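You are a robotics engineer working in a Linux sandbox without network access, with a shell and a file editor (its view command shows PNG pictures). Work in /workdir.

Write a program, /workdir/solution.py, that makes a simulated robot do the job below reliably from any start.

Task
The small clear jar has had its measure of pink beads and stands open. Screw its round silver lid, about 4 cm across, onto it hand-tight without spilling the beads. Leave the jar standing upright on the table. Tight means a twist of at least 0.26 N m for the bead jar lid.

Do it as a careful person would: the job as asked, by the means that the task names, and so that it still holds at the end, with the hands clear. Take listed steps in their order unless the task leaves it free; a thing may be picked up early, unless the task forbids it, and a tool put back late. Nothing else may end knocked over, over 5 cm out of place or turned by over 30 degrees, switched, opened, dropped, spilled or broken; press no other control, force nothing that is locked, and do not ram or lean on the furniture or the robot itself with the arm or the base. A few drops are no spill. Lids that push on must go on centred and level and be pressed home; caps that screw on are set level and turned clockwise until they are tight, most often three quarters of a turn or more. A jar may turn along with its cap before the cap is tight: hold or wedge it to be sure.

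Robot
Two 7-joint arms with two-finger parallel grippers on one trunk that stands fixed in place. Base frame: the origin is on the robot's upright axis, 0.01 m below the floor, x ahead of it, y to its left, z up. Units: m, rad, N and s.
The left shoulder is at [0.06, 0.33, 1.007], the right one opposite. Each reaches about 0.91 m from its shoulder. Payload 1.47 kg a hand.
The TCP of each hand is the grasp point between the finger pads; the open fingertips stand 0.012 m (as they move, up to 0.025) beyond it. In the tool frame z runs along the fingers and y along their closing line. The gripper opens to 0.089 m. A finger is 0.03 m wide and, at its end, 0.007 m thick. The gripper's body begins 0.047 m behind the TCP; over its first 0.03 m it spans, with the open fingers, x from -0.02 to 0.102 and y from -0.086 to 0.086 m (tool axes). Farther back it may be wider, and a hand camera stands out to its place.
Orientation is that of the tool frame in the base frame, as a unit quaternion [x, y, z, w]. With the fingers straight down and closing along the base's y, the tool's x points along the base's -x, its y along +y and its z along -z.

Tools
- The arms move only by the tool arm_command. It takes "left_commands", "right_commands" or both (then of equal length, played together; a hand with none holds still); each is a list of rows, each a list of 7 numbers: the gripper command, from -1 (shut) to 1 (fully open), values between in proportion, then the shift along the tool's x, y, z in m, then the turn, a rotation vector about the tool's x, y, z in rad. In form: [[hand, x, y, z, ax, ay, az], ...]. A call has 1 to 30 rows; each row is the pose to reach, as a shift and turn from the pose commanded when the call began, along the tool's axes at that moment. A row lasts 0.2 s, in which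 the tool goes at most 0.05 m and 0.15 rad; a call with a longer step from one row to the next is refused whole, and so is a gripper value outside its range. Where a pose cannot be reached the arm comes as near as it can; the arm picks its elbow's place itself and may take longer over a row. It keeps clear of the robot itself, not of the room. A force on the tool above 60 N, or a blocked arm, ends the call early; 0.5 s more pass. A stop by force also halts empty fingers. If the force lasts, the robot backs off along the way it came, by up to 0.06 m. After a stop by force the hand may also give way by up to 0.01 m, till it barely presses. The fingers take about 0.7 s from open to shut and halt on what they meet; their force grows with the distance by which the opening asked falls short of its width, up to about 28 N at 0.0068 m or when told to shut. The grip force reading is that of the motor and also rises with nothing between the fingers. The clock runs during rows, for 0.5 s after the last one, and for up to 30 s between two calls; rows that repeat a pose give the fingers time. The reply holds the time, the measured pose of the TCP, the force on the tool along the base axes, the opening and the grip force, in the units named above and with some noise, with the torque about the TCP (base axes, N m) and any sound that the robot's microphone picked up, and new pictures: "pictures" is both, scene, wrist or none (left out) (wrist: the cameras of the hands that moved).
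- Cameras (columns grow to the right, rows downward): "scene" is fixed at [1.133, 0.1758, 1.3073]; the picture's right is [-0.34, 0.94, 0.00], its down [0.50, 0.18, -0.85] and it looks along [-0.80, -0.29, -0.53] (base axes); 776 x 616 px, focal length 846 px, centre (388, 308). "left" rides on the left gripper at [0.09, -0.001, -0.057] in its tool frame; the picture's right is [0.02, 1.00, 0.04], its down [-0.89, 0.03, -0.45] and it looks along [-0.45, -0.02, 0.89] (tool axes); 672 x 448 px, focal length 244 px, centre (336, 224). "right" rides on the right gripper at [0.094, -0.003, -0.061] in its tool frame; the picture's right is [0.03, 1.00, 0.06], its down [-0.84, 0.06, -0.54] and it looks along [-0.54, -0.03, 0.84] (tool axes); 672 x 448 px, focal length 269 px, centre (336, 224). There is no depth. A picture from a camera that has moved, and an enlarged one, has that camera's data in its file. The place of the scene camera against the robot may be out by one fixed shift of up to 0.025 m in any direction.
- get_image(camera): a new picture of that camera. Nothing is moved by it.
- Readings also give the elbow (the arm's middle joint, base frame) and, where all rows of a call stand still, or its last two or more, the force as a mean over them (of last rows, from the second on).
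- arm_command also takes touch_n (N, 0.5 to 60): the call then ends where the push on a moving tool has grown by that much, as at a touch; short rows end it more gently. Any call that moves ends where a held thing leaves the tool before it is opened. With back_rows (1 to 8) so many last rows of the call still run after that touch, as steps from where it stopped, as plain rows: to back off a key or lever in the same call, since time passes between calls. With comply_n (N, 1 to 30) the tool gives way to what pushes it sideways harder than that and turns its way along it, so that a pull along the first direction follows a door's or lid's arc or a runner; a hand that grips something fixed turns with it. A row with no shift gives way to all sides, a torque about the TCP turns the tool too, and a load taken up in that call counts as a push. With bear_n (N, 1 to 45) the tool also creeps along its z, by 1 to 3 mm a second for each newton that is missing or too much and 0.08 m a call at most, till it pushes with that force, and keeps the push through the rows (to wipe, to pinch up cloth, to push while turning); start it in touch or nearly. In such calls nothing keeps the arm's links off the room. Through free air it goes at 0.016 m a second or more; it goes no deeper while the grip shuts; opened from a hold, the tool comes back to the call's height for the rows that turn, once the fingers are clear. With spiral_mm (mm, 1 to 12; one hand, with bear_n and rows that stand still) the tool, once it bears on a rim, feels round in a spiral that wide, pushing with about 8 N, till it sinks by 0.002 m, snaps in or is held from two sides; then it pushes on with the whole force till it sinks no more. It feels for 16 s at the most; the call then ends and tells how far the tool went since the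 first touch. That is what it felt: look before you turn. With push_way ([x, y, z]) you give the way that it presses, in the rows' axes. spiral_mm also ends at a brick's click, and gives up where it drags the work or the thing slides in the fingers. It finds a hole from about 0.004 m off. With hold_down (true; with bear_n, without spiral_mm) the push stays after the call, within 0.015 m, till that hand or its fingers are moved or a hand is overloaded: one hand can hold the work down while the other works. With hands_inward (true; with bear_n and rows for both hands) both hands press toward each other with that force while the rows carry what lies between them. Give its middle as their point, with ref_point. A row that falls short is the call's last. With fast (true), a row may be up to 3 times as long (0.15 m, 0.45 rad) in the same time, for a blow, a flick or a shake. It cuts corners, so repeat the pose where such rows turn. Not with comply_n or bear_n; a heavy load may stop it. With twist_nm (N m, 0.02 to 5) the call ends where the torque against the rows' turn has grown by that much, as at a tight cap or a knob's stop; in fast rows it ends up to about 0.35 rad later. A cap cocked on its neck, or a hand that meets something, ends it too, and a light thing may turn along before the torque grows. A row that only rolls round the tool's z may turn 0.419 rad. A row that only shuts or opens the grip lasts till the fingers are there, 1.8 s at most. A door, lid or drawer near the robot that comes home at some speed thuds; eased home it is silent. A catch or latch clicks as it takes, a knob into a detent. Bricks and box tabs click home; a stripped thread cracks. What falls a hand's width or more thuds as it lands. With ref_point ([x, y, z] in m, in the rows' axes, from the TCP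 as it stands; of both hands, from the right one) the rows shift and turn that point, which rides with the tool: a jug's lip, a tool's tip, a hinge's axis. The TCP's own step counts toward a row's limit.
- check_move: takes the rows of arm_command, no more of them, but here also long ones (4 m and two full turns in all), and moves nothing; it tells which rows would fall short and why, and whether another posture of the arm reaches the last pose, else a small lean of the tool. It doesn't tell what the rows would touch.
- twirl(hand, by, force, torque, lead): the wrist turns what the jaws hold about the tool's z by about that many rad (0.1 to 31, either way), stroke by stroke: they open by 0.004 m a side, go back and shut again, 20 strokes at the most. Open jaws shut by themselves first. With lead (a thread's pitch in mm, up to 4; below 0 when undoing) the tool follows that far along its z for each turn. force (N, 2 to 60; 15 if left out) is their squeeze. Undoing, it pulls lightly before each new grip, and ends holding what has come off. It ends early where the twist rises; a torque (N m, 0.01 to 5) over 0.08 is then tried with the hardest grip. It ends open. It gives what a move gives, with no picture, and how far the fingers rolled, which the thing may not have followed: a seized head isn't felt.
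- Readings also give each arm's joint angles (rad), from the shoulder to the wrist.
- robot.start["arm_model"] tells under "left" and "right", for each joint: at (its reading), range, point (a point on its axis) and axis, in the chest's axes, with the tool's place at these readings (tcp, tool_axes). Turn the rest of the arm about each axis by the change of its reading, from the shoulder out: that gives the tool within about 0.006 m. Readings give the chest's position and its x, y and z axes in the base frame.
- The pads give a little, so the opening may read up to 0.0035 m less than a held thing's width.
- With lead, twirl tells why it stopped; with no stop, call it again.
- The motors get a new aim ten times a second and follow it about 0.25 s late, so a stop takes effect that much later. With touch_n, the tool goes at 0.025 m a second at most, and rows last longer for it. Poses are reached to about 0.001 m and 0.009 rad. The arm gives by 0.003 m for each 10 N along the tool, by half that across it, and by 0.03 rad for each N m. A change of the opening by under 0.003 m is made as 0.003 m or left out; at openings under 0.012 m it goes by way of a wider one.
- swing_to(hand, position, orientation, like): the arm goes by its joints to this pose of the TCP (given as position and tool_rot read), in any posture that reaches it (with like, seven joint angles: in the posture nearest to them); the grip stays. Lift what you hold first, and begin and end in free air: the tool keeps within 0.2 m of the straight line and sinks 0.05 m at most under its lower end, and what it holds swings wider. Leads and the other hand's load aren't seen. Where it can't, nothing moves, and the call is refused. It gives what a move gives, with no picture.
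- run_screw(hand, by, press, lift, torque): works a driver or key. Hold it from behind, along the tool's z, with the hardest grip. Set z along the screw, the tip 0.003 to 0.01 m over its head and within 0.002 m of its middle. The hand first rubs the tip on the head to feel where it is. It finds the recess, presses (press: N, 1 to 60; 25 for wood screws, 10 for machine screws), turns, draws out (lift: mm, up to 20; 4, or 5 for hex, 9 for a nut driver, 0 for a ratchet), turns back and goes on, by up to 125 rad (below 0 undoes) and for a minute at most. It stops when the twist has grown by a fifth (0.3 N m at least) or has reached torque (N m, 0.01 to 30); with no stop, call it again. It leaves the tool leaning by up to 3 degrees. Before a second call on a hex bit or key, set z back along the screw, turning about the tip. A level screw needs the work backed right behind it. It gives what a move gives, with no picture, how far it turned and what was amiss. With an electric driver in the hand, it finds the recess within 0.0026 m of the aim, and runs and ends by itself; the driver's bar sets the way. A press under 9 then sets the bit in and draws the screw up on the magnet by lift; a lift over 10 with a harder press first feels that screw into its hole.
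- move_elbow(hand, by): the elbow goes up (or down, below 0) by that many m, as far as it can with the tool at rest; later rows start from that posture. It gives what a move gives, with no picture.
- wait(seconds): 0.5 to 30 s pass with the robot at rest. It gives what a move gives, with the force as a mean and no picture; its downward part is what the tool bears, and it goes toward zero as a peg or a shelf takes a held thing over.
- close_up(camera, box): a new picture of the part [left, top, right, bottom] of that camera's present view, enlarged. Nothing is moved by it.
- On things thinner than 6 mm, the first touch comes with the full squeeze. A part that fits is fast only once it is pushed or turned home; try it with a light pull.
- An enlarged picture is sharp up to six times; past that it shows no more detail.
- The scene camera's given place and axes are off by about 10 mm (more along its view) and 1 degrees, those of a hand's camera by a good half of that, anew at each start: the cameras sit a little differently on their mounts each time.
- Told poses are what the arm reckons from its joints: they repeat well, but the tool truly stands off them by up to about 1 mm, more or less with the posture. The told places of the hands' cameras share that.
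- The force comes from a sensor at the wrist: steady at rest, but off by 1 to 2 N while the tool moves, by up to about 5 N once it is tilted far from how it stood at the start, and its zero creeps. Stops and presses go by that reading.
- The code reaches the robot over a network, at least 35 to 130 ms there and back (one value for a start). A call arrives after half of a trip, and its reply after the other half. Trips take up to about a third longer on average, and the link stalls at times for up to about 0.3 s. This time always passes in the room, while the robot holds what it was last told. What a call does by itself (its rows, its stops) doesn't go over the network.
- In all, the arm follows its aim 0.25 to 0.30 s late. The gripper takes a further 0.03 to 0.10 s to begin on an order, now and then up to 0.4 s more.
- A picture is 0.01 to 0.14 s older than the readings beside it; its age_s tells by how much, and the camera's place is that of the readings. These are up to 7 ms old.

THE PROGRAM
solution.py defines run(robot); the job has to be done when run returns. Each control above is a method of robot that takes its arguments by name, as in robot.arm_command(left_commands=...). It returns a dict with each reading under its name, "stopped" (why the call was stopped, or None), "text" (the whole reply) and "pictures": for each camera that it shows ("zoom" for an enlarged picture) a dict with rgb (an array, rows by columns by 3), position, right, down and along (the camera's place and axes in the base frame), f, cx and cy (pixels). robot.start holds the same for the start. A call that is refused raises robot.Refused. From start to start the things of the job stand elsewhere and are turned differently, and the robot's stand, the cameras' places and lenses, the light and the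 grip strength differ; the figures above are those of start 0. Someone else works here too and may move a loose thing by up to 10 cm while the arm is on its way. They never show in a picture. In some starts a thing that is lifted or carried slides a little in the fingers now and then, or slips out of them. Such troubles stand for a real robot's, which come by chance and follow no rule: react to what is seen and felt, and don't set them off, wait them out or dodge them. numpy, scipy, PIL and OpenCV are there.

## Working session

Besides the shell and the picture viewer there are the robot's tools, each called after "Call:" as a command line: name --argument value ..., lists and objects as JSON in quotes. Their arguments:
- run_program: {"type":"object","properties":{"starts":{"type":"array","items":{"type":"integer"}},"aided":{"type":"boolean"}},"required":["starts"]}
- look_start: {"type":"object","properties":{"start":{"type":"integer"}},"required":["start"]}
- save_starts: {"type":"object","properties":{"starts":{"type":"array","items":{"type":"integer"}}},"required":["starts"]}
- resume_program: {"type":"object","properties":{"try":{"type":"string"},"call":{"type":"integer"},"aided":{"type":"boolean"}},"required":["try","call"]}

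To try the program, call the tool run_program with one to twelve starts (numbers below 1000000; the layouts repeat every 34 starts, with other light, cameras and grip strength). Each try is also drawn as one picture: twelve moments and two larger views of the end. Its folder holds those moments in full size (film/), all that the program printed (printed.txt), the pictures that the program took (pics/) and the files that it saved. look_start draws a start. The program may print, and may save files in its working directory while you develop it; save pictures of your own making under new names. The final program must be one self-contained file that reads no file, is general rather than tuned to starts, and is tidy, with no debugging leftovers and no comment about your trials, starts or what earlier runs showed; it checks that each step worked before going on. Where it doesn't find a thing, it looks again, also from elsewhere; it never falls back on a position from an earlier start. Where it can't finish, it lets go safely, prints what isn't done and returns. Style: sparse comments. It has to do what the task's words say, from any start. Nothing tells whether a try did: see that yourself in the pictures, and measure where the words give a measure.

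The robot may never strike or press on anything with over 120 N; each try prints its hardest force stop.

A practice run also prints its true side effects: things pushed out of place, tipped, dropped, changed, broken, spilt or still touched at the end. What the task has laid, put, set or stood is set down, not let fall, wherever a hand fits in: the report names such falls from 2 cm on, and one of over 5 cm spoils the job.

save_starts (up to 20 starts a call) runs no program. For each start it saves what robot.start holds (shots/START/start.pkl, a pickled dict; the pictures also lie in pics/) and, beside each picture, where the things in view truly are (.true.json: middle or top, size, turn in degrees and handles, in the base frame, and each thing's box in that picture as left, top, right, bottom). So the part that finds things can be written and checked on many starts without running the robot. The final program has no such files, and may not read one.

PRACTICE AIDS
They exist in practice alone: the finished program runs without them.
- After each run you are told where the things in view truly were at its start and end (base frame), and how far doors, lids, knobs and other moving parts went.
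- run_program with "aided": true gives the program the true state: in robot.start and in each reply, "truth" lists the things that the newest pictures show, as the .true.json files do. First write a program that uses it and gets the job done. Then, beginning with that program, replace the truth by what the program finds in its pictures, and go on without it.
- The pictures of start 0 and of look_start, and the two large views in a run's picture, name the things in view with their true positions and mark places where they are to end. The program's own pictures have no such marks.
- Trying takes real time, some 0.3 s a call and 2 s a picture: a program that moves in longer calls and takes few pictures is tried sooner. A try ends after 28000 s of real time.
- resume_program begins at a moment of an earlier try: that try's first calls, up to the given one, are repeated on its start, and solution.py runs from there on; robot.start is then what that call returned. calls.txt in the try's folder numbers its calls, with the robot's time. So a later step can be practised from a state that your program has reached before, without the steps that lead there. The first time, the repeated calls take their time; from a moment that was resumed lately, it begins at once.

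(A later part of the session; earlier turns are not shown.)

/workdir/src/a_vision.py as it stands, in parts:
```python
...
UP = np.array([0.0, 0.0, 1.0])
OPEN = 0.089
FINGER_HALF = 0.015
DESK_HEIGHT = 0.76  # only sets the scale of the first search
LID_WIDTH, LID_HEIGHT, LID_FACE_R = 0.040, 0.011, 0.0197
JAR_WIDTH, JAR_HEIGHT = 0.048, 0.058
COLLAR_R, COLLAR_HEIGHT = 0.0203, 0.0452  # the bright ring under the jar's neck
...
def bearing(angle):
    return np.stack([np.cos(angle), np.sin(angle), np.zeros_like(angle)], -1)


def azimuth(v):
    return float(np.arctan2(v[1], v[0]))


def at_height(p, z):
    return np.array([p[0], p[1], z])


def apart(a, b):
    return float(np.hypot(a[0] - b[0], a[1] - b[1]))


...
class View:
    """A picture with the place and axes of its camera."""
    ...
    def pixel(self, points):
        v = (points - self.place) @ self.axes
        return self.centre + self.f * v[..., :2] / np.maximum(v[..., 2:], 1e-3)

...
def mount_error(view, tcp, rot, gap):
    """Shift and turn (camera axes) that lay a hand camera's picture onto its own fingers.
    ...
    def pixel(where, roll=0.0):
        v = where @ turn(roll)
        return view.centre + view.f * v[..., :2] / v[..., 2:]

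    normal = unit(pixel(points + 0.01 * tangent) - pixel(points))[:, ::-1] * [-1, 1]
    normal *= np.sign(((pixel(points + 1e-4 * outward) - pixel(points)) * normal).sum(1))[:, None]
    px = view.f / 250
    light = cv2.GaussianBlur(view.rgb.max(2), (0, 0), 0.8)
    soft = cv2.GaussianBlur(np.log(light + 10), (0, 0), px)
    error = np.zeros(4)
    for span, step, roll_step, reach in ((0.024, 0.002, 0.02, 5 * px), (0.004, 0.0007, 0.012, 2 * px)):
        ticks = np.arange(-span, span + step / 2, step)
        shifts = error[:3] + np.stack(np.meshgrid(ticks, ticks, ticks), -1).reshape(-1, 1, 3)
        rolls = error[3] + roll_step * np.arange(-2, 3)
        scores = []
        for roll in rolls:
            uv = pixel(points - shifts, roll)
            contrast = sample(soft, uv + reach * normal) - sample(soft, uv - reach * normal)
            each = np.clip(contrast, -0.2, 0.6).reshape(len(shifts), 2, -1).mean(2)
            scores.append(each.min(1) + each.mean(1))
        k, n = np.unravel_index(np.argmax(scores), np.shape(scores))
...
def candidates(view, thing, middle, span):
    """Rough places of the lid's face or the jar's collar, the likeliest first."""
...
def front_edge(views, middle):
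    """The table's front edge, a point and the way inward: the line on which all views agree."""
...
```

```bash
cd /workdir; python3 - <<'E'
s=open('src/a_vision.py').read()
s=s.replace("((0.024, 0.002, 0.02, 5 * px), (0.004, 0.0007, 0.012, 2 * px))","((0.016, 0.0016, 0.02, 5 * px), (0.003, 0.0005, 0.012, 2 * px))").replace("np.meshgrid(ticks, ticks, ticks)","np.meshgrid(ticks, ticks, 2.2 * ticks)")
open('src/a_vision.py','w').write(s)
E
cat > src/b_hand.py <<'E'


class Trouble(Exception):
    """A step did not work out."""


def tool_axes(heading, pitch):
    """Fingers along `heading`, pitched down by `pitch` degrees, the camera above or ahead."""
    ahead, pitch = bearing(heading), np.radians(pitch)
    z = ahead * np.cos(pitch) - UP * np.sin(pitch)
    x = ahead * np.sin(pitch) + UP * np.cos(pitch)
    return np.column_stack([x, np.cross(z, x), z])


def tip_length(opening):
    return float(np.interp(opening, [0.040, 0.048, 0.055, 0.070, OPEN], [0.0247, 0.0237, 0.0227, 0.019, 0.0127]))


class Hand:
    """One arm with its gripper and camera; `readings` is shared between the two."""

    def __init__(self, robot, side, readings):
        self.robot, self.side, self.readings = robot, side, readings
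        self.shoulder = np.add(readings["chest position"], readings["arm_model"][side]["point"][0])
        self.opening = OPEN
        self.aim = (self.position, self.rot)
        self.camera = View(readings["pictures"][side])
        self.mount = (self.rot.T @ (self.camera.place - self.position), self.rot.T @ self.camera.axes)
        self.shift, self.turn, self.fit = np.zeros(3), np.eye(3), 0.0

    def reading(self, name):
        return np.array(self.readings[f"{self.side}_{name}"], float)

    @property
    def position(self):
        return self.reading("position")

    @property
    def rot(self):
        return Rotation.from_quat(self.reading("tool_rot")).as_matrix()

    @property
    def force(self):
        return self.reading("force")

    @property
    def twist(self):
        return float(self.reading("wrist_torque")[2])

    @property
    def gap(self):
        return float(self.reading("finger_gap"))

    def holds(self, width):
        return self.opening == 0 and abs(self.gap - width) < 0.1 * width

    def reaches(self, tcp, pitch, spare=0.02):
        pitch = np.radians(pitch)
        out = apart(tcp, self.shoulder) - 0.247 * np.cos(pitch) - 0.076 * np.sin(pitch)
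        up = tcp[2] - self.shoulder[2] + 0.247 * np.sin(pitch) - 0.076 * np.cos(pitch)
        return np.hypot(out, up) < 0.648 - spare

    def move(self, position=None, rot=None, speed=0.2, spin=0.7, rest=0, **options):
        """Go straight to a pose. Returns why the arm stopped early, or None."""
        position = self.aim[0] if position is None else np.array(position, float)
        rot = self.aim[1] if rot is None else rot
        while True:
            start, axes = self.aim
            shift, turn = axes.T @ (position - start), Rotation.from_matrix(axes.T @ rot).as_rotvec()
            count = int(5 * max(np.linalg.norm(shift) / speed, np.linalg.norm(turn) / spin)) + 1
            parts = np.minimum(np.arange(1, count + rest + 1) / count, 1)[:30]
            rows = [[2 * self.opening / OPEN - 1, *(part * shift).tolist(), *(part * turn).tolist()] for part in parts]
            reply = self.robot.arm_command(**{f"{self.side}_commands": rows}, **options)
            self.readings.update(reply)
            self.aim = (start + parts[-1] * axes @ shift, axes @ Rotation.from_rotvec(parts[-1] * turn).as_matrix())
            if reply["stopped"] or "bear_n" in options:
                self.aim = (self.position, self.rot)
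                return reply["stopped"]
            if np.linalg.norm(self.aim[0] - self.position) > 0.008 or np.abs(self.aim[1] - self.rot).max() > 0.07:
                self.aim = (self.position, self.rot)
                raise Trouble(f"the {self.side} arm fell short")
            if parts[-1] == 1:
                return None

    def nudge(self, shift, **options):
        return self.move(self.aim[0] + shift, **options)

    def roll(self, angle, **options):
        return self.move(rot=self.aim[1] @ Rotation.from_rotvec(angle * UP).as_matrix(), **options)

    def settle(self, position, rot=None, within=0.0004):
        """Take out what is left between the measured pose and the wanted one."""
        rot = self.aim[1] if rot is None else rot
        for _ in range(3):
            if np.linalg.norm(position - self.position) < within and np.abs(rot - self.rot).max() < 0.01:
                break
            self.move(self.aim[0] + position - self.position, rot @ self.rot.T @ self.aim[1], speed=0.02, rest=1)

    def swing(self, position, rot, like):
        self.readings.update(self.robot.swing_to(
            hand=self.side, position=[float(v) for v in position],
            orientation=Rotation.from_matrix(rot).as_quat().tolist(), like=like))
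        self.aim = (self.position, self.rot)

    def grip(self, opening):
        self.opening = opening
        self.readings.update(self.robot.arm_command(**{f"{self.side}_commands": [[2 * opening / OPEN - 1] + [0] * 6]}))
        if self.readings["stopped"]:
            self.aim = (self.position, self.rot)

    def feel(self):
        self.readings.update(self.robot.wait(seconds=0.5))
        return self.force

    def picture(self, around=None, span=0.04):
        """What the camera sees now, as told: all of it, or enlarged around a point."""
        if around is None:
            return View(self.robot.get_image(camera=self.side)["pictures"][self.side])
        self.camera.axes = self.rot @ self.mount[1]
        self.camera.place = self.position + self.rot @ self.mount[0] + self.camera.axes @ self.shift
        size = np.array(self.camera.rgb.shape[1::-1])
        corners = self.camera.pixel(around + span * bearing(np.arange(8) * np.pi / 4))
        part = size * np.clip((np.ptp(corners, axis=0) / size).max(), 1 / 5, 1)
        corner = np.clip((corners.min(0) + corners.max(0) - part) / 2, 0, size - part)
        box = [int(v) for v in (*corner, *(corner + part))]
        return View(self.robot.close_up(camera=self.side, box=box)["pictures"]["zoom"])

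    def look(self, around=None, span=0.04):
        view = self.picture(around, span)
        view.place, view.axes = view.place + view.axes @ self.shift, view.axes @ self.turn
        return view

    def calibrate(self, view):
        """Find how the camera really sits from a picture of the open fingers."""
        shift, turn, fit = mount_error(view, self.position, self.rot, self.gap)
        if fit > self.fit:
            self.shift, self.turn, self.fit = shift, turn, fit
E
cat > src/c_job.py <<'E'


INSET = 0.054  # the jar's axis from the table's edge: the flat hand's body hangs off the table
HOLD_BACK, HOLD_HEIGHT = 0.011, 0.028
ELBOW_ROOM = 0.15
LID_OPENING = 0.056
STROKE = np.radians(90)
TIGHT = 0.42

ELBOW_UP = [0.0, 0.0, 0.2, 2.2, 0.0, 0.5, 0.2]
ELBOW_OUT = [-0.75, 1.55, 0.9, 2.3, -0.75, -1.2, -1.1]
LOOKOUTS = (
    {"right": (0.52, -0.22, 1.04, 0, 50), "left": (0.60, 0.14, 1.04, 0, 65)},
    {"right": (0.56, -0.38, 1.06, 10, 55), "left": (0.50, 0.00, 1.06, -10, 45)},
    {"right": (0.68, -0.12, 1.05, 5, 55), "left": (0.58, 0.26, 1.05, 0, 50)},
)


def clearance(a, b, obstacle):
    way = (b - a)[:2]
    part = np.clip((obstacle - a)[:2] @ way / (way @ way + 1e-12), 0, 1)
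    return apart(a[:2] + part * way, obstacle)


class Job:
    def __init__(self, robot):
        readings = dict(robot.start)
        self.left, self.right = Hand(robot, "left", readings), Hand(robot, "right", readings)
        for hand in (self.left, self.right):
            hand.calibrate(View(robot.start["pictures"][hand.side]))
        self.table = DESK_HEIGHT
        self.jar = self.lid = self.edge = self.inward = self.heading = None

    def measure(self, hand, thing, guess, span=0.015):
        return measure(hand.look(guess, 0.025 + span), thing, guess, span)

    def search(self, hand, thing, view=None):
        view = view or hand.look()
        for guess in candidates(view, thing, np.array([0.55, -0.1, self.table]), 0.46)[:4]:
            place = self.measure(hand, thing, guess, 0.035)
            if place is not None:
                return place
        return None

    def refind(self, hand, thing, guess):
        place = self.measure(hand, thing, guess)
        place = self.search(hand, thing) if place is None else place
        if place is None:
            raise Trouble(f"lost sight of the {thing}")
        return place

    def survey(self):
        for lookout in LOOKOUTS:
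            views = {}
            for hand in (self.right, self.left):
                *position, heading, pitch = lookout[hand.side]
                hand.swing(position, tool_axes(np.radians(heading), pitch), ELBOW_UP)
                if hand.fit < 0.85:
                    hand.calibrate(hand.picture())
            for hand in (self.right, self.left):
                views[hand] = hand.look()
            found = {}
            for thing, hand in (("jar", self.right), ("jar", self.left), ("lid", self.left), ("lid", self.right)):
                if found.get(thing) is None:
                    found[thing] = self.search(hand, thing, views[hand])
            self.jar, self.lid = found["jar"], found["lid"]
            if self.jar is not None and self.lid is not None:
                self.table = (self.jar[2] - COLLAR_HEIGHT + self.lid[2] - LID_HEIGHT) / 2
                self.edge, self.inward = front_edge(views.values(), np.array([0.66, -0.05, self.table]))
                self.heading = azimuth(self.inward) / 3 + np.radians(27)
                return
        raise Trouble("the jar or its lid is nowhere to be seen")

    def by_edge(self, y):
        along = np.cross(UP, self.inward)
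        start = self.edge + INSET * self.inward
        return start + along * (y - start[1]) / along[1]

    def work_spot(self):
        """The place by the edge, as far right as the left hand can work from straight above."""
        for y in np.arange(-0.12, 0.15, 0.005):
            if self.left.reaches(at_height(self.by_edge(y), self.table + 0.1), 90, spare=0.035):
                return self.by_edge(y)
        raise Trouble("the table's edge is out of reach")

    def waiting_spot(self):
        return self.by_edge(min(self.work_spot()[1], self.lid[1] - ELBOW_ROOM))

    def route(self, start, goal):
        """Waypoints that take the jar past the lid and keep it on the table."""
        room = min(0.075, apart(start, self.lid) - 0.002)
        ring = [p for p in self.lid + 0.11 * bearing(np.arange(16) * np.pi / 8)
                if (p - self.edge) @ self.inward > INSET - 0.01]
        ways = [[]] + [[a] for a in ring] + [[a, b] for a in ring for b in ring]
        legs = [list(zip([start] + way, way + [goal])) for way in ways]
        legs = [way for way in legs if all(clearance(a, b, self.lid) >= room for a, b in way)]
        if not legs:
            raise Trouble("the lid is in the jar's way")
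        return [b for _, b in min(legs, key=lambda way: sum(apart(a, b) + 0.01 for a, b in way))]

    def take_jar(self):
        hand = self.right
        for _ in range(5):
            heading = azimuth(self.jar - hand.shoulder) + 0.1
            pitch = 45 if hand.reaches(self.jar, 45) else 30
            rot = tool_axes(heading, pitch)
            hand.move(at_height(self.jar, self.table + 0.11), rot)
            guess, self.jar = self.jar, self.refind(hand, "jar", self.jar)
            if apart(guess, self.jar) > 0.02:
                continue
            self.table = self.jar[2] - COLLAR_HEIGHT
            grasp = at_height(self.jar - 0.003 * bearing(heading), self.table + 0.041)
            if not hand.move(grasp, touch_n=4):
                place = self.measure(hand, "jar", self.jar, 0.01)
                if place is not None and apart(place, self.jar) < 0.005:
                    hand.grip(JAR_WIDTH + 0.012)
                    hand.grip(0)
                    if hand.holds(JAR_WIDTH):
                        self.jar, self.table = place, place[2] - COLLAR_HEIGHT
                        return pitch
                    hand.grip(OPEN)
            hand.move(at_height(hand.aim[0], self.table + 0.11))
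        raise Trouble("could not take hold of the jar")

    def slide_jar(self, waypoints, rot=None):
        """Carry the jar just clear of the table and set it down again."""
        hand = self.right
        rot = hand.aim[1] if rot is None else rot
        offset = rot @ hand.aim[1].T @ (hand.aim[0] - self.jar)
        height = hand.aim[0][2]
        hand.nudge(0.003 * UP, speed=0.02)
        for point in waypoints:
            if hand.move(at_height(point + offset, height + 0.003), rot, speed=0.07) or not hand.holds(JAR_WIDTH):
                raise Trouble("the jar slipped from the fingers")
        hand.nudge(-0.0035 * UP, speed=0.01, touch_n=3)
        self.jar = at_height(waypoints[-1], self.jar[2])

    def fetch_jar(self):
        self.left.move([0.48, 0.42, 1.05], tool_axes(np.radians(-40), 40))
        pitch = self.take_jar()
        self.slide_jar(self.route(self.jar, self.waiting_spot()), tool_axes(self.heading, pitch))
        self.right.grip(JAR_WIDTH + 0.008)
        self.right.grip(OPEN)
        self.right.move(at_height(self.jar, self.table + 0.2))

    def hold_jar(self):
        """Take the jar with the hand level, its camera clear of the space above the neck."""
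        hand = self.right
        ahead, rot = bearing(self.heading), tool_axes(self.heading, 0)
        hand.swing(at_height(self.jar - 0.02 * ahead, self.table + 0.2), rot, ELBOW_OUT)
        hand.move(at_height(self.jar - 0.055 * ahead, self.table + 0.08), rot)
        for back in (0.055, HOLD_BACK, HOLD_BACK):
            place = self.measure(hand, "jar", self.jar, 0.012)
            if place is None:
                raise Trouble("the jar is no longer where it was set down")
            self.jar = place
            goal = at_height(place - back * ahead, place[2] - COLLAR_HEIGHT + HOLD_HEIGHT)
            if np.linalg.norm(goal - hand.position) > 0.002 and hand.move(goal, touch_n=4):
                raise Trouble("the holding hand met something")
        hand.grip(JAR_WIDTH + 0.012)
        hand.grip(0)
        place = self.measure(hand, "jar", self.jar, 0.008)
        if place is None or not hand.holds(JAR_WIDTH):
            raise Trouble("could not hold the jar")
        self.jar = place

    def lid_in_hand(self):
        hand = self.left
        guess = hand.position - (tip_length(LID_WIDTH) + 0.0015 - LID_HEIGHT) * UP
        place = self.measure(hand, "lid", guess, 0.008) if hand.holds(LID_WIDTH) else None
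        return None if place is None else hand.rot.T @ (place - hand.position)

    def pick_lid(self):
        hand = self.left
        for _ in range(6):
            if self.lid[1] - self.jar[1] < ELBOW_ROOM - 0.02:
                if self.lid[1] - self.jar[1] < 0.04:
                    raise Trouble("the lid lies beside the holding hand")
                self.slide_jar([self.waiting_spot()])
            heading = azimuth(self.lid - hand.shoulder)
            pitch = next((p for p in (90, 75, 60, 45, 30) if hand.reaches(self.lid + 0.06 * UP, p)), 30)
            rot = tool_axes(heading, pitch)
            hand.opening = LID_OPENING
            hand.move(at_height(self.lid, self.table + 0.075), rot)
            guess, self.lid = self.lid, self.refind(hand, "lid", self.lid)
            if apart(guess, self.lid) > 0.02:
                continue
            corner = rot @ [-FINGER_HALF, 0, tip_length(LID_OPENING)]
            pinch = 0 if pitch == 90 else corner + 0.008 * np.sin(np.radians(2 * pitch - 90)) * bearing(heading)
            hand.move(at_height(self.lid - pinch, self.lid[2] + 0.004 - corner[2]), speed=0.08)
            place = self.measure(hand, "lid", self.lid, 0.01)
            if place is None or apart(place, self.lid) > 0.005:
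                continue
            self.lid = place
            if not hand.move(at_height(place - pinch, place[2] - LID_HEIGHT - 0.008 - corner[2]), speed=0.012, touch_n=3):
                continue
            table = hand.position[2] + corner[2]
            if table > place[2] - 0.005:
                continue
            self.table = table
            hand.settle(at_height(place - pinch, hand.position[2] + 0.0036), rot)
            hand.grip(0)
            if hand.holds(LID_WIDTH):
                goal = self.work_spot() + tool_axes(self.heading, 0) @ [0, -0.07, 0.045]
                if pitch == 90:
                    hand.nudge(0.005 * UP, speed=0.03)
                    hand.move(at_height(goal, hand.aim[0][2]), tool_axes(self.heading, 90), speed=0.1)
                    return
                goal = self.lid - (apart(self.lid, hand.shoulder) - 0.66) * bearing(heading - 0.5)
                hand.nudge(0.002 * UP, speed=0.02)
                hand.nudge(at_height(goal - self.lid, 0), speed=0.08)
                hand.nudge(-0.002 * UP, speed=0.02)
                self.lid = goal
            hand.grip(LID_OPENING)
            hand.nudge(0.03 * UP)
        raise Trouble("could not pick up the lid")

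    def seat_lid(self):
        hand = self.left
        if apart(self.jar, self.work_spot()) > 0.01:
            self.slide_jar([self.work_spot()])
        offset = self.lid_in_hand()
        note("in hand", offset)
        if offset is None:
            raise Trouble("the lid slipped")
        rot = tool_axes(self.heading, 90)
        on_rim = self.table + JAR_HEIGHT + 0.0015 + tip_length(LID_WIDTH)
        hand.move(at_height(hand.aim[0], on_rim + 0.006), speed=0.1)
        over = at_height(self.jar - rot @ offset, on_rim + 0.006)
        hand.move(over, rot, speed=0.1, rest=1)
        hand.settle(over, rot)
        view = self.right.look(self.jar + 0.012 * UP, 0.04)
        note("from holder", measure(view, "jar", self.jar, 0.005, 0.3), measure(view, "lid", hand.position + hand.rot @ offset, 0.006, 0.3), self.jar, hand.position + hand.rot @ offset)
        view = self.left.look(self.jar + 0.012 * UP, 0.04)
        note("from left", measure(view, "jar", self.jar, 0.005, 0.2), measure(view, "lid", hand.position + hand.rot @ offset, 0.006, 0.3))
        self.rest_force, self.rest_twist = hand.feel(), hand.twist
        hand.nudge(-0.016 * UP, speed=0.005, touch_n=3)
        note("touch depth", on_rim - hand.position[2], hand.position - over)
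        if on_rim - hand.position[2] < 0.003:
            hand.move(rest=4, bear_n=6, spiral_mm=4)
            note("spiral depth", on_rim - hand.position[2], hand.position - over)
        if on_rim - hand.position[2] < 0.003:
            raise Trouble("the lid did not go onto the neck")
        self.on_rim = on_rim

    def screw(self):
        hand = self.left
        hand.nudge(-0.001 * UP, speed=0.01)
        angle = STROKE / 2
        for _ in range(12):
            stopped = hand.roll(angle, position=hand.aim[0] - 0.0005 * angle * UP, spin=0.4, twist_nm=0.2)
            note("stroke", self.on_rim - hand.position[2], hand.feel() - self.rest_force, hand.twist - self.rest_twist)
            if stopped:
                break
            hand.grip(LID_WIDTH + 0.01)
            hand.roll(-STROKE, position=at_height(hand.aim[0], hand.aim[0][2]), spin=1.5)
            hand.grip(0)
            angle = STROKE
        for _ in range(20):
            hand.roll(0.025)
            note("tight", self.on_rim - hand.position[2], hand.feel() - self.rest_force, hand.twist - self.rest_twist)
            if hand.twist - self.rest_twist > TIGHT:
                break

    def let_go(self):
        self.left.grip(LID_OPENING)
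        self.left.nudge(0.03 * UP)
        self.left.nudge(np.array([0, 0.15, 0.05]))
        self.right.grip(JAR_WIDTH + 0.008)
        self.right.grip(OPEN)
        self.right.nudge(-0.05 * bearing(self.heading), speed=0.08)
        self.right.look(self.jar, 0.05)


def run(robot):
    job = Job(robot)
    try:
        job.survey()
        job.fetch_jar()
        job.hold_jar()
        job.pick_lid()
        job.seat_lid()
        job.screw()
        job.let_go()
    except Trouble as trouble:
        print("Not done:", trouble)
E
cat > src/z_dev.py <<'E'


# ---- development recorder (not part of the final program) ----
import pickle as _pickle, sys as _sys, traceback as _tb
np.set_printoptions(precision=4, suppress=True, linewidth=220)
_lines, _log = [], []
def note(*a):
    _lines.append('## ' + ' '.join('%.4f' % x if isinstance(x, float) else str(x) for x in a))
class _Spy:
    def __init__(s, robot): s.r = robot; s.start = robot.start; s.n = 0; s.last = dict(robot.start)
    def __getattr__(s, name):
        fn = getattr(s.r, name)
        if name == 'Refused': return fn
        def call(**kw):
            s.n += 1
            where = '>'.join(f.name for f in _tb.extract_stack()[:-1] if hasattr(Job, f.name) or hasattr(Hand, f.name))
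            try: r = fn(**kw)
            except Exception as e:
                _lines.append(f'{s.n} {where} {name} REFUSED {e}'); raise
            s.last.update(r)
            h = kw.get('hand') or kw.get('camera') or ('right' if 'right_commands' in kw else 'left')
            if name in ('get_image', 'close_up'):
                pic = dict(list(r['pictures'].values())[0])
                pic['rgb'] = cv2.imencode('.jpg', pic['rgb'], [cv2.IMWRITE_JPEG_QUALITY, 98, cv2.IMWRITE_JPEG_SAMPLING_FACTOR, cv2.IMWRITE_JPEG_SAMPLING_FACTOR_444])[1]
                tr = [t for t in r.get('truth') or [] if 'bead jar' in t['name']]
                _log.append(dict(n=s.n, where=where, hand=h, pic=pic, truth=tr, rd={k: v for k, v in s.last.items() if k.startswith(('left_', 'right_'))}))
                _lines.append(f'{s.n} {where} {h} ' + ' '.join(f"{t['name'][5:]} {t['centre']} yaw {t['yaw']} tilt {t['tilt']}" for t in tr))
            elif h + '_position' in r:
                R = Rotation.from_quat(r[h + '_tool_rot']).as_matrix()
                extra = [l for l in r['text'].split('\n') if not l.startswith(('left', 'right', 'time', 'chest'))]
                _lines.append(f"{s.n} {where} {h[0]} t{r['time']} p{r[h+'_position']} yaw{np.degrees(np.arctan2(R[0,1],-R[1,1])):.1f} F{r[h+'_force']} Tz{r[h+'_wrist_torque'][2]} g{r[h+'_finger_gap']} q{np.round(r[h+'_joint angles'],1).tolist()} {' '.join(extra)[:230]}".replace(', ', ','))
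            return r
        return call
_measure = measure
def measure(view, thing, guess, span, *a):
    m = _measure(view, thing, guess, span, *a)
    if _log: _log[-1].setdefault('m', []).append(dict(thing=thing, guess=guess, span=span, m=m, place=view.place, axes=view.axes))
    _lines.append(f'   measure {thing} {guess} -> {m}')
    return m
_run = run
def run(robot):
    try: _run(_Spy(robot))
    finally:
        open('trace.txt', 'w').write('\n'.join(_lines) + '\n')
        _pickle.dump(_log, open('log.pkl', 'wb'))
E
cat > dev/mk.sh <<'E'
cd /workdir; cat src/a_vision.py src/b_hand.py src/c_job.py $( [ "$1" = final ] || echo src/z_dev.py ) $2 > solution.py; python3 -c "import ast;ast.parse(open('solution.py').read())"
E
sh dev/mk.sh; df -h . | tail -1
```

```text
/dev/vda        252G  1.8G   80G   3% /
```

Call:
run_program --starts '[0,19]' --aided true

```text
start 0: the program ran to its end; ended at 87 s after 60 calls; force stops 0; side effects: bead jar is still touched; bead jar/cap is still touched; picture: runs/009_start0/film.png
truly, at the start (base frame, m): bead jar middle [0.744, -0.118, 0.799], turned 7.0 degrees; bead jar lid middle [0.704, 0.039, 0.775], turned -92.0 degrees
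truly, at the end (base frame, m): bead jar middle [0.601, -0.076, 0.799], turned 11.0 degrees; bead jar lid middle [0.607, -0.036, 0.838], turned -43.0 degrees; yellow bloom sticker middle [0.96, 0.015, 0.794], turned -93.0 degrees; striped card cover middle [0.972, 0.026, 0.79], turned to 20.8 degrees (shut 0.0, open 110.0); striped card middle [0.972, 0.023, 0.773], turned -91.0 degrees; word sticker middle [0.958, -0.24, 0.776], turned -180.0 degrees; word sticker middle [0.955, -0.253, 0.776], turned -180.0 degrees; word sticker middle [0.954, -0.265, 0.776], turned -180.0 degrees; word sticker middle [0.96, -0.278, 0.776], turned -180.0 degrees; word sticker middle [0.959, -0.29, 0.776], turned -180.0 degrees; word sticker middle [0.981, -0.253, 0.776], turned -180.0 degrees; white ring charm bag middle [1.005, -0.185, 0.782], turned -92.0 degrees; word sticker middle [0.988, -0.24, 0.776], turned -180.0 degrees; word sticker middle [0.98, -0.265, 0.776], turned -180.0 degrees; word sticker middle [0.961, -0.302, 0.776], turned -180.0 degrees; sticker sheet middle [0.994, -0.271, 0.775], turned -180.0 degrees
truly, parts that move: striped card cover turns from 0 (shut) to 110 (open) degrees: 20.8 at the start, 20.8 to 20.8 on the way, 20.8 at the end; pink envelope flap turns from 180 (shut) to 10 (open) degrees: 172 at the start, 172 to 172 on the way, 172 at the end
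Not done: the left arm fell short

start 19: the program ran to its end; ended at 84 s after 60 calls; force stops 0; side effects: bead jar was pushed out of place; bead jar is still touched; bead jar/cap is still touched; picture: runs/009_start19/film.png
truly, at the start (base frame, m): bead jar middle [0.569, -0.388, 0.792], turned -87.0 degrees; bead jar lid middle [0.727, -0.063, 0.768], turned -95.0 degrees
truly, at the end (base frame, m): bead jar middle [0.633, -0.036, 0.792], turned -54.0 degrees; bead jar lid middle [0.637, -0.011, 0.833], turned -44.0 degrees; yellow bloom sticker middle [0.982, -0.102, 0.787], turned -96.0 degrees; striped card cover middle [0.995, -0.092, 0.783], turned to 20.8 degrees (shut 0.0, open 110.0); striped card middle [0.995, -0.095, 0.766], turned -94.0 degrees; word sticker middle [1.024, -0.089, 0.781], turned -92.0 degrees; cutting mat middle [1.024, 0.077, 0.764], turned -95.0 degrees
truly, parts that move: pink envelope flap turns from 180 (shut) to 10 (open) degrees: 172 at the start, 172 to 172 on the way, 172 at the end; striped card cover turns from 0 (shut) to 110 (open) degrees: 20.8 at the start, 20.8 to 20.8 on the way, 20.8 at the end; blank kraft card cover turns from 0 (shut) to 110 (open) degrees: 23.2 at the start, 23.2 to 23.2 on the way, 23.2 at the end
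Not done: the left arm fell short
```

```bash
cd /workdir; wc -l src/*.py; cat src/c_job.py
```

```text
  272 src/a_vision.py
  137 src/b_hand.py
  286 src/c_job.py
   45 src/z_dev.py
  740 total


INSET = 0.054  # the jar's axis from the table's edge: the flat hand's body hangs off the table
HOLD_BACK, HOLD_HEIGHT = 0.011, 0.028
ELBOW_ROOM = 0.15
LID_OPENING = 0.056
STROKE = np.radians(90)
TIGHT = 0.42

ELBOW_UP = [0.0, 0.0, 0.2, 2.2, 0.0, 0.5, 0.2]
ELBOW_OUT = [-0.75, 1.55, 0.9, 2.3, -0.75, -1.2, -1.1]
LOOKOUTS = (
    {"right": (0.52, -0.22, 1.04, 0, 50), "left": (0.60, 0.14, 1.04, 0, 65)},
    {"right": (0.56, -0.38, 1.06, 10, 55), "left": (0.50, 0.00, 1.06, -10, 45)},
    {"right": (0.68, -0.12, 1.05, 5, 55), "left": (0.58, 0.26, 1.05, 0, 50)},
)


def clearance(a, b, obstacle):
    way = (b - a)[:2]
    part = np.clip((obstacle - a)[:2] @ way / (way @ way + 1e-12), 0, 1)
    return apart(a[:2] + part * way, obstacle)


class Job:
    def __init__(self, robot):
        readings = dict(robot.start)
        self.left, self.right = Hand(robot, "left", readings), Hand(robot, "right", readings)
        for hand in (self.left, self.right):
            hand.calibrate(View(robot.start["pictures"][hand.side]))
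        self.table = DESK_HEIGHT
        self.jar = self.lid = self.edge = self.inward = self.heading = None

    def measure(self, hand, thing, guess, span=0.015):
        return measure(hand.look(guess, 0.025 + span), thing, guess, span)

    def search(self, hand, thing, view=None):
        view = view or hand.look()
        for guess in candidates(view, thing, np.array([0.55, -0.1, self.table]), 0.46)[:4]:
            place = self.measure(hand, thing, guess, 0.035)
            if place is not None:
                return place
        return None

    def refind(self, hand, thing, guess):
        place = self.measure(hand, thing, guess)
        place = self.search(hand, thing) if place is None else place
        if place is None:
            raise Trouble(f"lost sight of the {thing}")
        return place

    def survey(self):
        for lookout in LOOKOUTS:
            views = {}
            for hand in (self.right, self.left):
                *position, heading, pitch = lookout[hand.side]
                hand.swing(position, tool_axes(np.radians(heading), pitch), ELBOW_UP)
                if hand.fit < 0.85:
                    hand.calibrate(hand.picture())
            for hand in (self.right, self.left):
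                views[hand] = hand.look()
            found = {}
            for thing, hand in (("jar", self.right), ("jar", self.left), ("lid", self.left), ("lid", self.right)):
                if found.get(thing) is None:
                    found[thing] = self.search(hand, thing, views[hand])
            self.jar, self.lid = found["jar"], found["lid"]
            if self.jar is not None and self.lid is not None:
                self.table = (self.jar[2] - COLLAR_HEIGHT + self.lid[2] - LID_HEIGHT) / 2
                self.edge, self.inward = front_edge(views.values(), np.array([0.66, -0.05, self.table]))
                self.heading = azimuth(self.inward) / 3 + np.radians(27)
                return
        raise Trouble("the jar or its lid is nowhere to be seen")

    def by_edge(self, y):
        along = np.cross(UP, self.inward)
        start = self.edge + INSET * self.inward
        return start + along * (y - start[1]) / along[1]

    def work_spot(self):
        """The place by the edge, as far right as the left hand can work from straight above."""
        for y in np.arange(-0.12, 0.15, 0.005):
            if self.left.reaches(at_height(self.by_edge(y), self.table + 0.1), 90, spare=0.035):
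                return self.by_edge(y)
        raise Trouble("the table's edge is out of reach")

    def waiting_spot(self):
        return self.by_edge(min(self.work_spot()[1], self.lid[1] - ELBOW_ROOM))

    def route(self, start, goal):
        """Waypoints that take the jar past the lid and keep it on the table."""
        room = min(0.075, apart(start, self.lid) - 0.002)
        ring = [p for p in self.lid + 0.11 * bearing(np.arange(16) * np.pi / 8)
                if (p - self.edge) @ self.inward > INSET - 0.01]
        ways = [[]] + [[a] for a in ring] + [[a, b] for a in ring for b in ring]
        legs = [list(zip([start] + way, way + [goal])) for way in ways]
        legs = [way for way in legs if all(clearance(a, b, self.lid) >= room for a, b in way)]
        if not legs:
            raise Trouble("the lid is in the jar's way")
        return [b for _, b in min(legs, key=lambda way: sum(apart(a, b) + 0.01 for a, b in way))]

    def take_jar(self):
        hand = self.right
        for _ in range(5):
            heading = azimuth(self.jar - hand.shoulder) + 0.1
            pitch = 45 if hand.reaches(self.jar, 45) else 30
            rot = tool_axes(heading, pitch)
            hand.move(at_height(self.jar, self.table + 0.11), rot)
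            guess, self.jar = self.jar, self.refind(hand, "jar", self.jar)
            if apart(guess, self.jar) > 0.02:
                continue
            self.table = self.jar[2] - COLLAR_HEIGHT
            grasp = at_height(self.jar - 0.003 * bearing(heading), self.table + 0.041)
            if not hand.move(grasp, touch_n=4):
                place = self.measure(hand, "jar", self.jar, 0.01)
                if place is not None and apart(place, self.jar) < 0.005:
                    hand.grip(JAR_WIDTH + 0.012)
                    hand.grip(0)
                    if hand.holds(JAR_WIDTH):
                        self.jar, self.table = place, place[2] - COLLAR_HEIGHT
                        return pitch
                    hand.grip(OPEN)
            hand.move(at_height(hand.aim[0], self.table + 0.11))
        raise Trouble("could not take hold of the jar")

    def slide_jar(self, waypoints, rot=None):
        """Carry the jar just clear of the table and set it down again."""
        hand = self.right
        rot = hand.aim[1] if rot is None else rot
        offset = rot @ hand.aim[1].T @ (hand.aim[0] - self.jar)
        height = hand.aim[0][2]
        hand.nudge(0.003 * UP, speed=0.02)
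        for point in waypoints:
            if hand.move(at_height(point + offset, height + 0.003), rot, speed=0.07) or not hand.holds(JAR_WIDTH):
                raise Trouble("the jar slipped from the fingers")
        hand.nudge(-0.0035 * UP, speed=0.01, touch_n=3)
        self.jar = at_height(waypoints[-1], self.jar[2])

    def fetch_jar(self):
        self.left.move([0.48, 0.42, 1.05], tool_axes(np.radians(-40), 40))
        pitch = self.take_jar()
        self.slide_jar(self.route(self.jar, self.waiting_spot()), tool_axes(self.heading, pitch))
        self.right.grip(JAR_WIDTH + 0.008)
        self.right.grip(OPEN)
        self.right.move(at_height(self.jar, self.table + 0.2))

    def hold_jar(self):
        """Take the jar with the hand level, its camera clear of the space above the neck."""
        hand = self.right
        ahead, rot = bearing(self.heading), tool_axes(self.heading, 0)
        hand.swing(at_height(self.jar - 0.02 * ahead, self.table + 0.2), rot, ELBOW_OUT)
        hand.move(at_height(self.jar - 0.055 * ahead, self.table + 0.08), rot)
        for back in (0.055, HOLD_BACK, HOLD_BACK):
            place = self.measure(hand, "jar", self.jar, 0.012)
            if place is None:
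                raise Trouble("the jar is no longer where it was set down")
            self.jar = place
            goal = at_height(place - back * ahead, place[2] - COLLAR_HEIGHT + HOLD_HEIGHT)
            if np.linalg.norm(goal - hand.position) > 0.002 and hand.move(goal, touch_n=4):
                raise Trouble("the holding hand met something")
        hand.grip(JAR_WIDTH + 0.012)
        hand.grip(0)
        place = self.measure(hand, "jar", self.jar, 0.008)
        if place is None or not hand.holds(JAR_WIDTH):
            raise Trouble("could not hold the jar")
        self.jar = place

    def lid_in_hand(self):
        hand = self.left
        guess = hand.position - (tip_length(LID_WIDTH) + 0.0015 - LID_HEIGHT) * UP
        place = self.measure(hand, "lid", guess, 0.008) if hand.holds(LID_WIDTH) else None
        return None if place is None else hand.rot.T @ (place - hand.position)

    def pick_lid(self):
        hand = self.left
        for _ in range(6):
            if self.lid[1] - self.jar[1] < ELBOW_ROOM - 0.02:
                if self.lid[1] - self.jar[1] < 0.04:
                    raise Trouble("the lid lies beside the holding hand")
                self.slide_jar([self.waiting_spot()])
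            heading = azimuth(self.lid - hand.shoulder)
            pitch = next((p for p in (90, 75, 60, 45, 30) if hand.reaches(self.lid + 0.06 * UP, p)), 30)
            rot = tool_axes(heading, pitch)
            hand.opening = LID_OPENING
            hand.move(at_height(self.lid, self.table + 0.075), rot)
            guess, self.lid = self.lid, self.refind(hand, "lid", self.lid)
            if apart(guess, self.lid) > 0.02:
                continue
            corner = rot @ [-FINGER_HALF, 0, tip_length(LID_OPENING)]
            pinch = 0 if pitch == 90 else corner + 0.008 * np.sin(np.radians(2 * pitch - 90)) * bearing(heading)
            hand.move(at_height(self.lid - pinch, self.lid[2] + 0.004 - corner[2]), speed=0.08)
            place = self.measure(hand, "lid", self.lid, 0.01)
            if place is None or apart(place, self.lid) > 0.005:
                continue
            self.lid = place
            if not hand.move(at_height(place - pinch, place[2] - LID_HEIGHT - 0.008 - corner[2]), speed=0.012, touch_n=3):
                continue
            table = hand.position[2] + corner[2]
            if table > place[2] - 0.005:
                continue
            self.table = table
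            hand.settle(at_height(place - pinch, hand.position[2] + 0.0036), rot)
            hand.grip(0)
            if hand.holds(LID_WIDTH):
                goal = self.work_spot() + tool_axes(self.heading, 0) @ [0, -0.07, 0.045]
                if pitch == 90:
                    hand.nudge(0.005 * UP, speed=0.03)
                    hand.move(at_height(goal, hand.aim[0][2]), tool_axes(self.heading, 90), speed=0.1)
                    return
                goal = self.lid - (apart(self.lid, hand.shoulder) - 0.66) * bearing(heading - 0.5)
                hand.nudge(0.002 * UP, speed=0.02)
                hand.nudge(at_height(goal - self.lid, 0), speed=0.08)
                hand.nudge(-0.002 * UP, speed=0.02)
                self.lid = goal
            hand.grip(LID_OPENING)
            hand.nudge(0.03 * UP)
        raise Trouble("could not pick up the lid")

    def seat_lid(self):
        hand = self.left
        if apart(self.jar, self.work_spot()) > 0.01:
            self.slide_jar([self.work_spot()])
        offset = self.lid_in_hand()
        note("in hand", offset)
        if offset is None:
            raise Trouble("the lid slipped")
        rot = tool_axes(self.heading, 90)
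        on_rim = self.table + JAR_HEIGHT + 0.0015 + tip_length(LID_WIDTH)
        hand.move(at_height(hand.aim[0], on_rim + 0.006), speed=0.1)
        over = at_height(self.jar - rot @ offset, on_rim + 0.006)
        hand.move(over, rot, speed=0.1, rest=1)
        hand.settle(over, rot)
        view = self.right.look(self.jar + 0.012 * UP, 0.04)
        note("from holder", measure(view, "jar", self.jar, 0.005, 0.3), measure(view, "lid", hand.position + hand.rot @ offset, 0.006, 0.3), self.jar, hand.position + hand.rot @ offset)
        view = self.left.look(self.jar + 0.012 * UP, 0.04)
        note("from left", measure(view, "jar", self.jar, 0.005, 0.2), measure(view, "lid", hand.position + hand.rot @ offset, 0.006, 0.3))
        self.rest_force, self.rest_twist = hand.feel(), hand.twist
        hand.nudge(-0.016 * UP, speed=0.005, touch_n=3)
        note("touch depth", on_rim - hand.position[2], hand.position - over)
        if on_rim - hand.position[2] < 0.003:
            hand.move(rest=4, bear_n=6, spiral_mm=4)
            note("spiral depth", on_rim - hand.position[2], hand.position - over)
        if on_rim - hand.position[2] < 0.003:
            raise Trouble("the lid did not go onto the neck")
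        self.on_rim = on_rim

    def screw(self):
        hand = self.left
        hand.nudge(-0.001 * UP, speed=0.01)
        angle = STROKE / 2
        for _ in range(12):
            stopped = hand.roll(angle, position=hand.aim[0] - 0.0005 * angle * UP, spin=0.4, twist_nm=0.2)
            note("stroke", self.on_rim - hand.position[2], hand.feel() - self.rest_force, hand.twist - self.rest_twist)
            if stopped:
                break
            hand.grip(LID_WIDTH + 0.01)
            hand.roll(-STROKE, position=at_height(hand.aim[0], hand.aim[0][2]), spin=1.5)
            hand.grip(0)
            angle = STROKE
        for _ in range(20):
            hand.roll(0.025)
            note("tight", self.on_rim - hand.position[2], hand.feel() - self.rest_force, hand.twist - self.rest_twist)
            if hand.twist - self.rest_twist > TIGHT:
                break

    def let_go(self):
        self.left.grip(LID_OPENING)
        self.left.nudge(0.03 * UP)
        self.left.nudge(np.array([0, 0.15, 0.05]))
        self.right.grip(JAR_WIDTH + 0.008)
        self.right.grip(OPEN)
        self.right.nudge(-0.05 * bearing(self.heading), speed=0.08)
        self.right.look(self.jar, 0.05)


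def run(robot):
    job = Job(robot)
    try:
        job.survey()
        job.fetch_jar()
        job.hold_jar()
        job.pick_lid()
        job.seat_lid()
        job.screw()
        job.let_go()
    except Trouble as trouble:
        print("Not done:", trouble)
```

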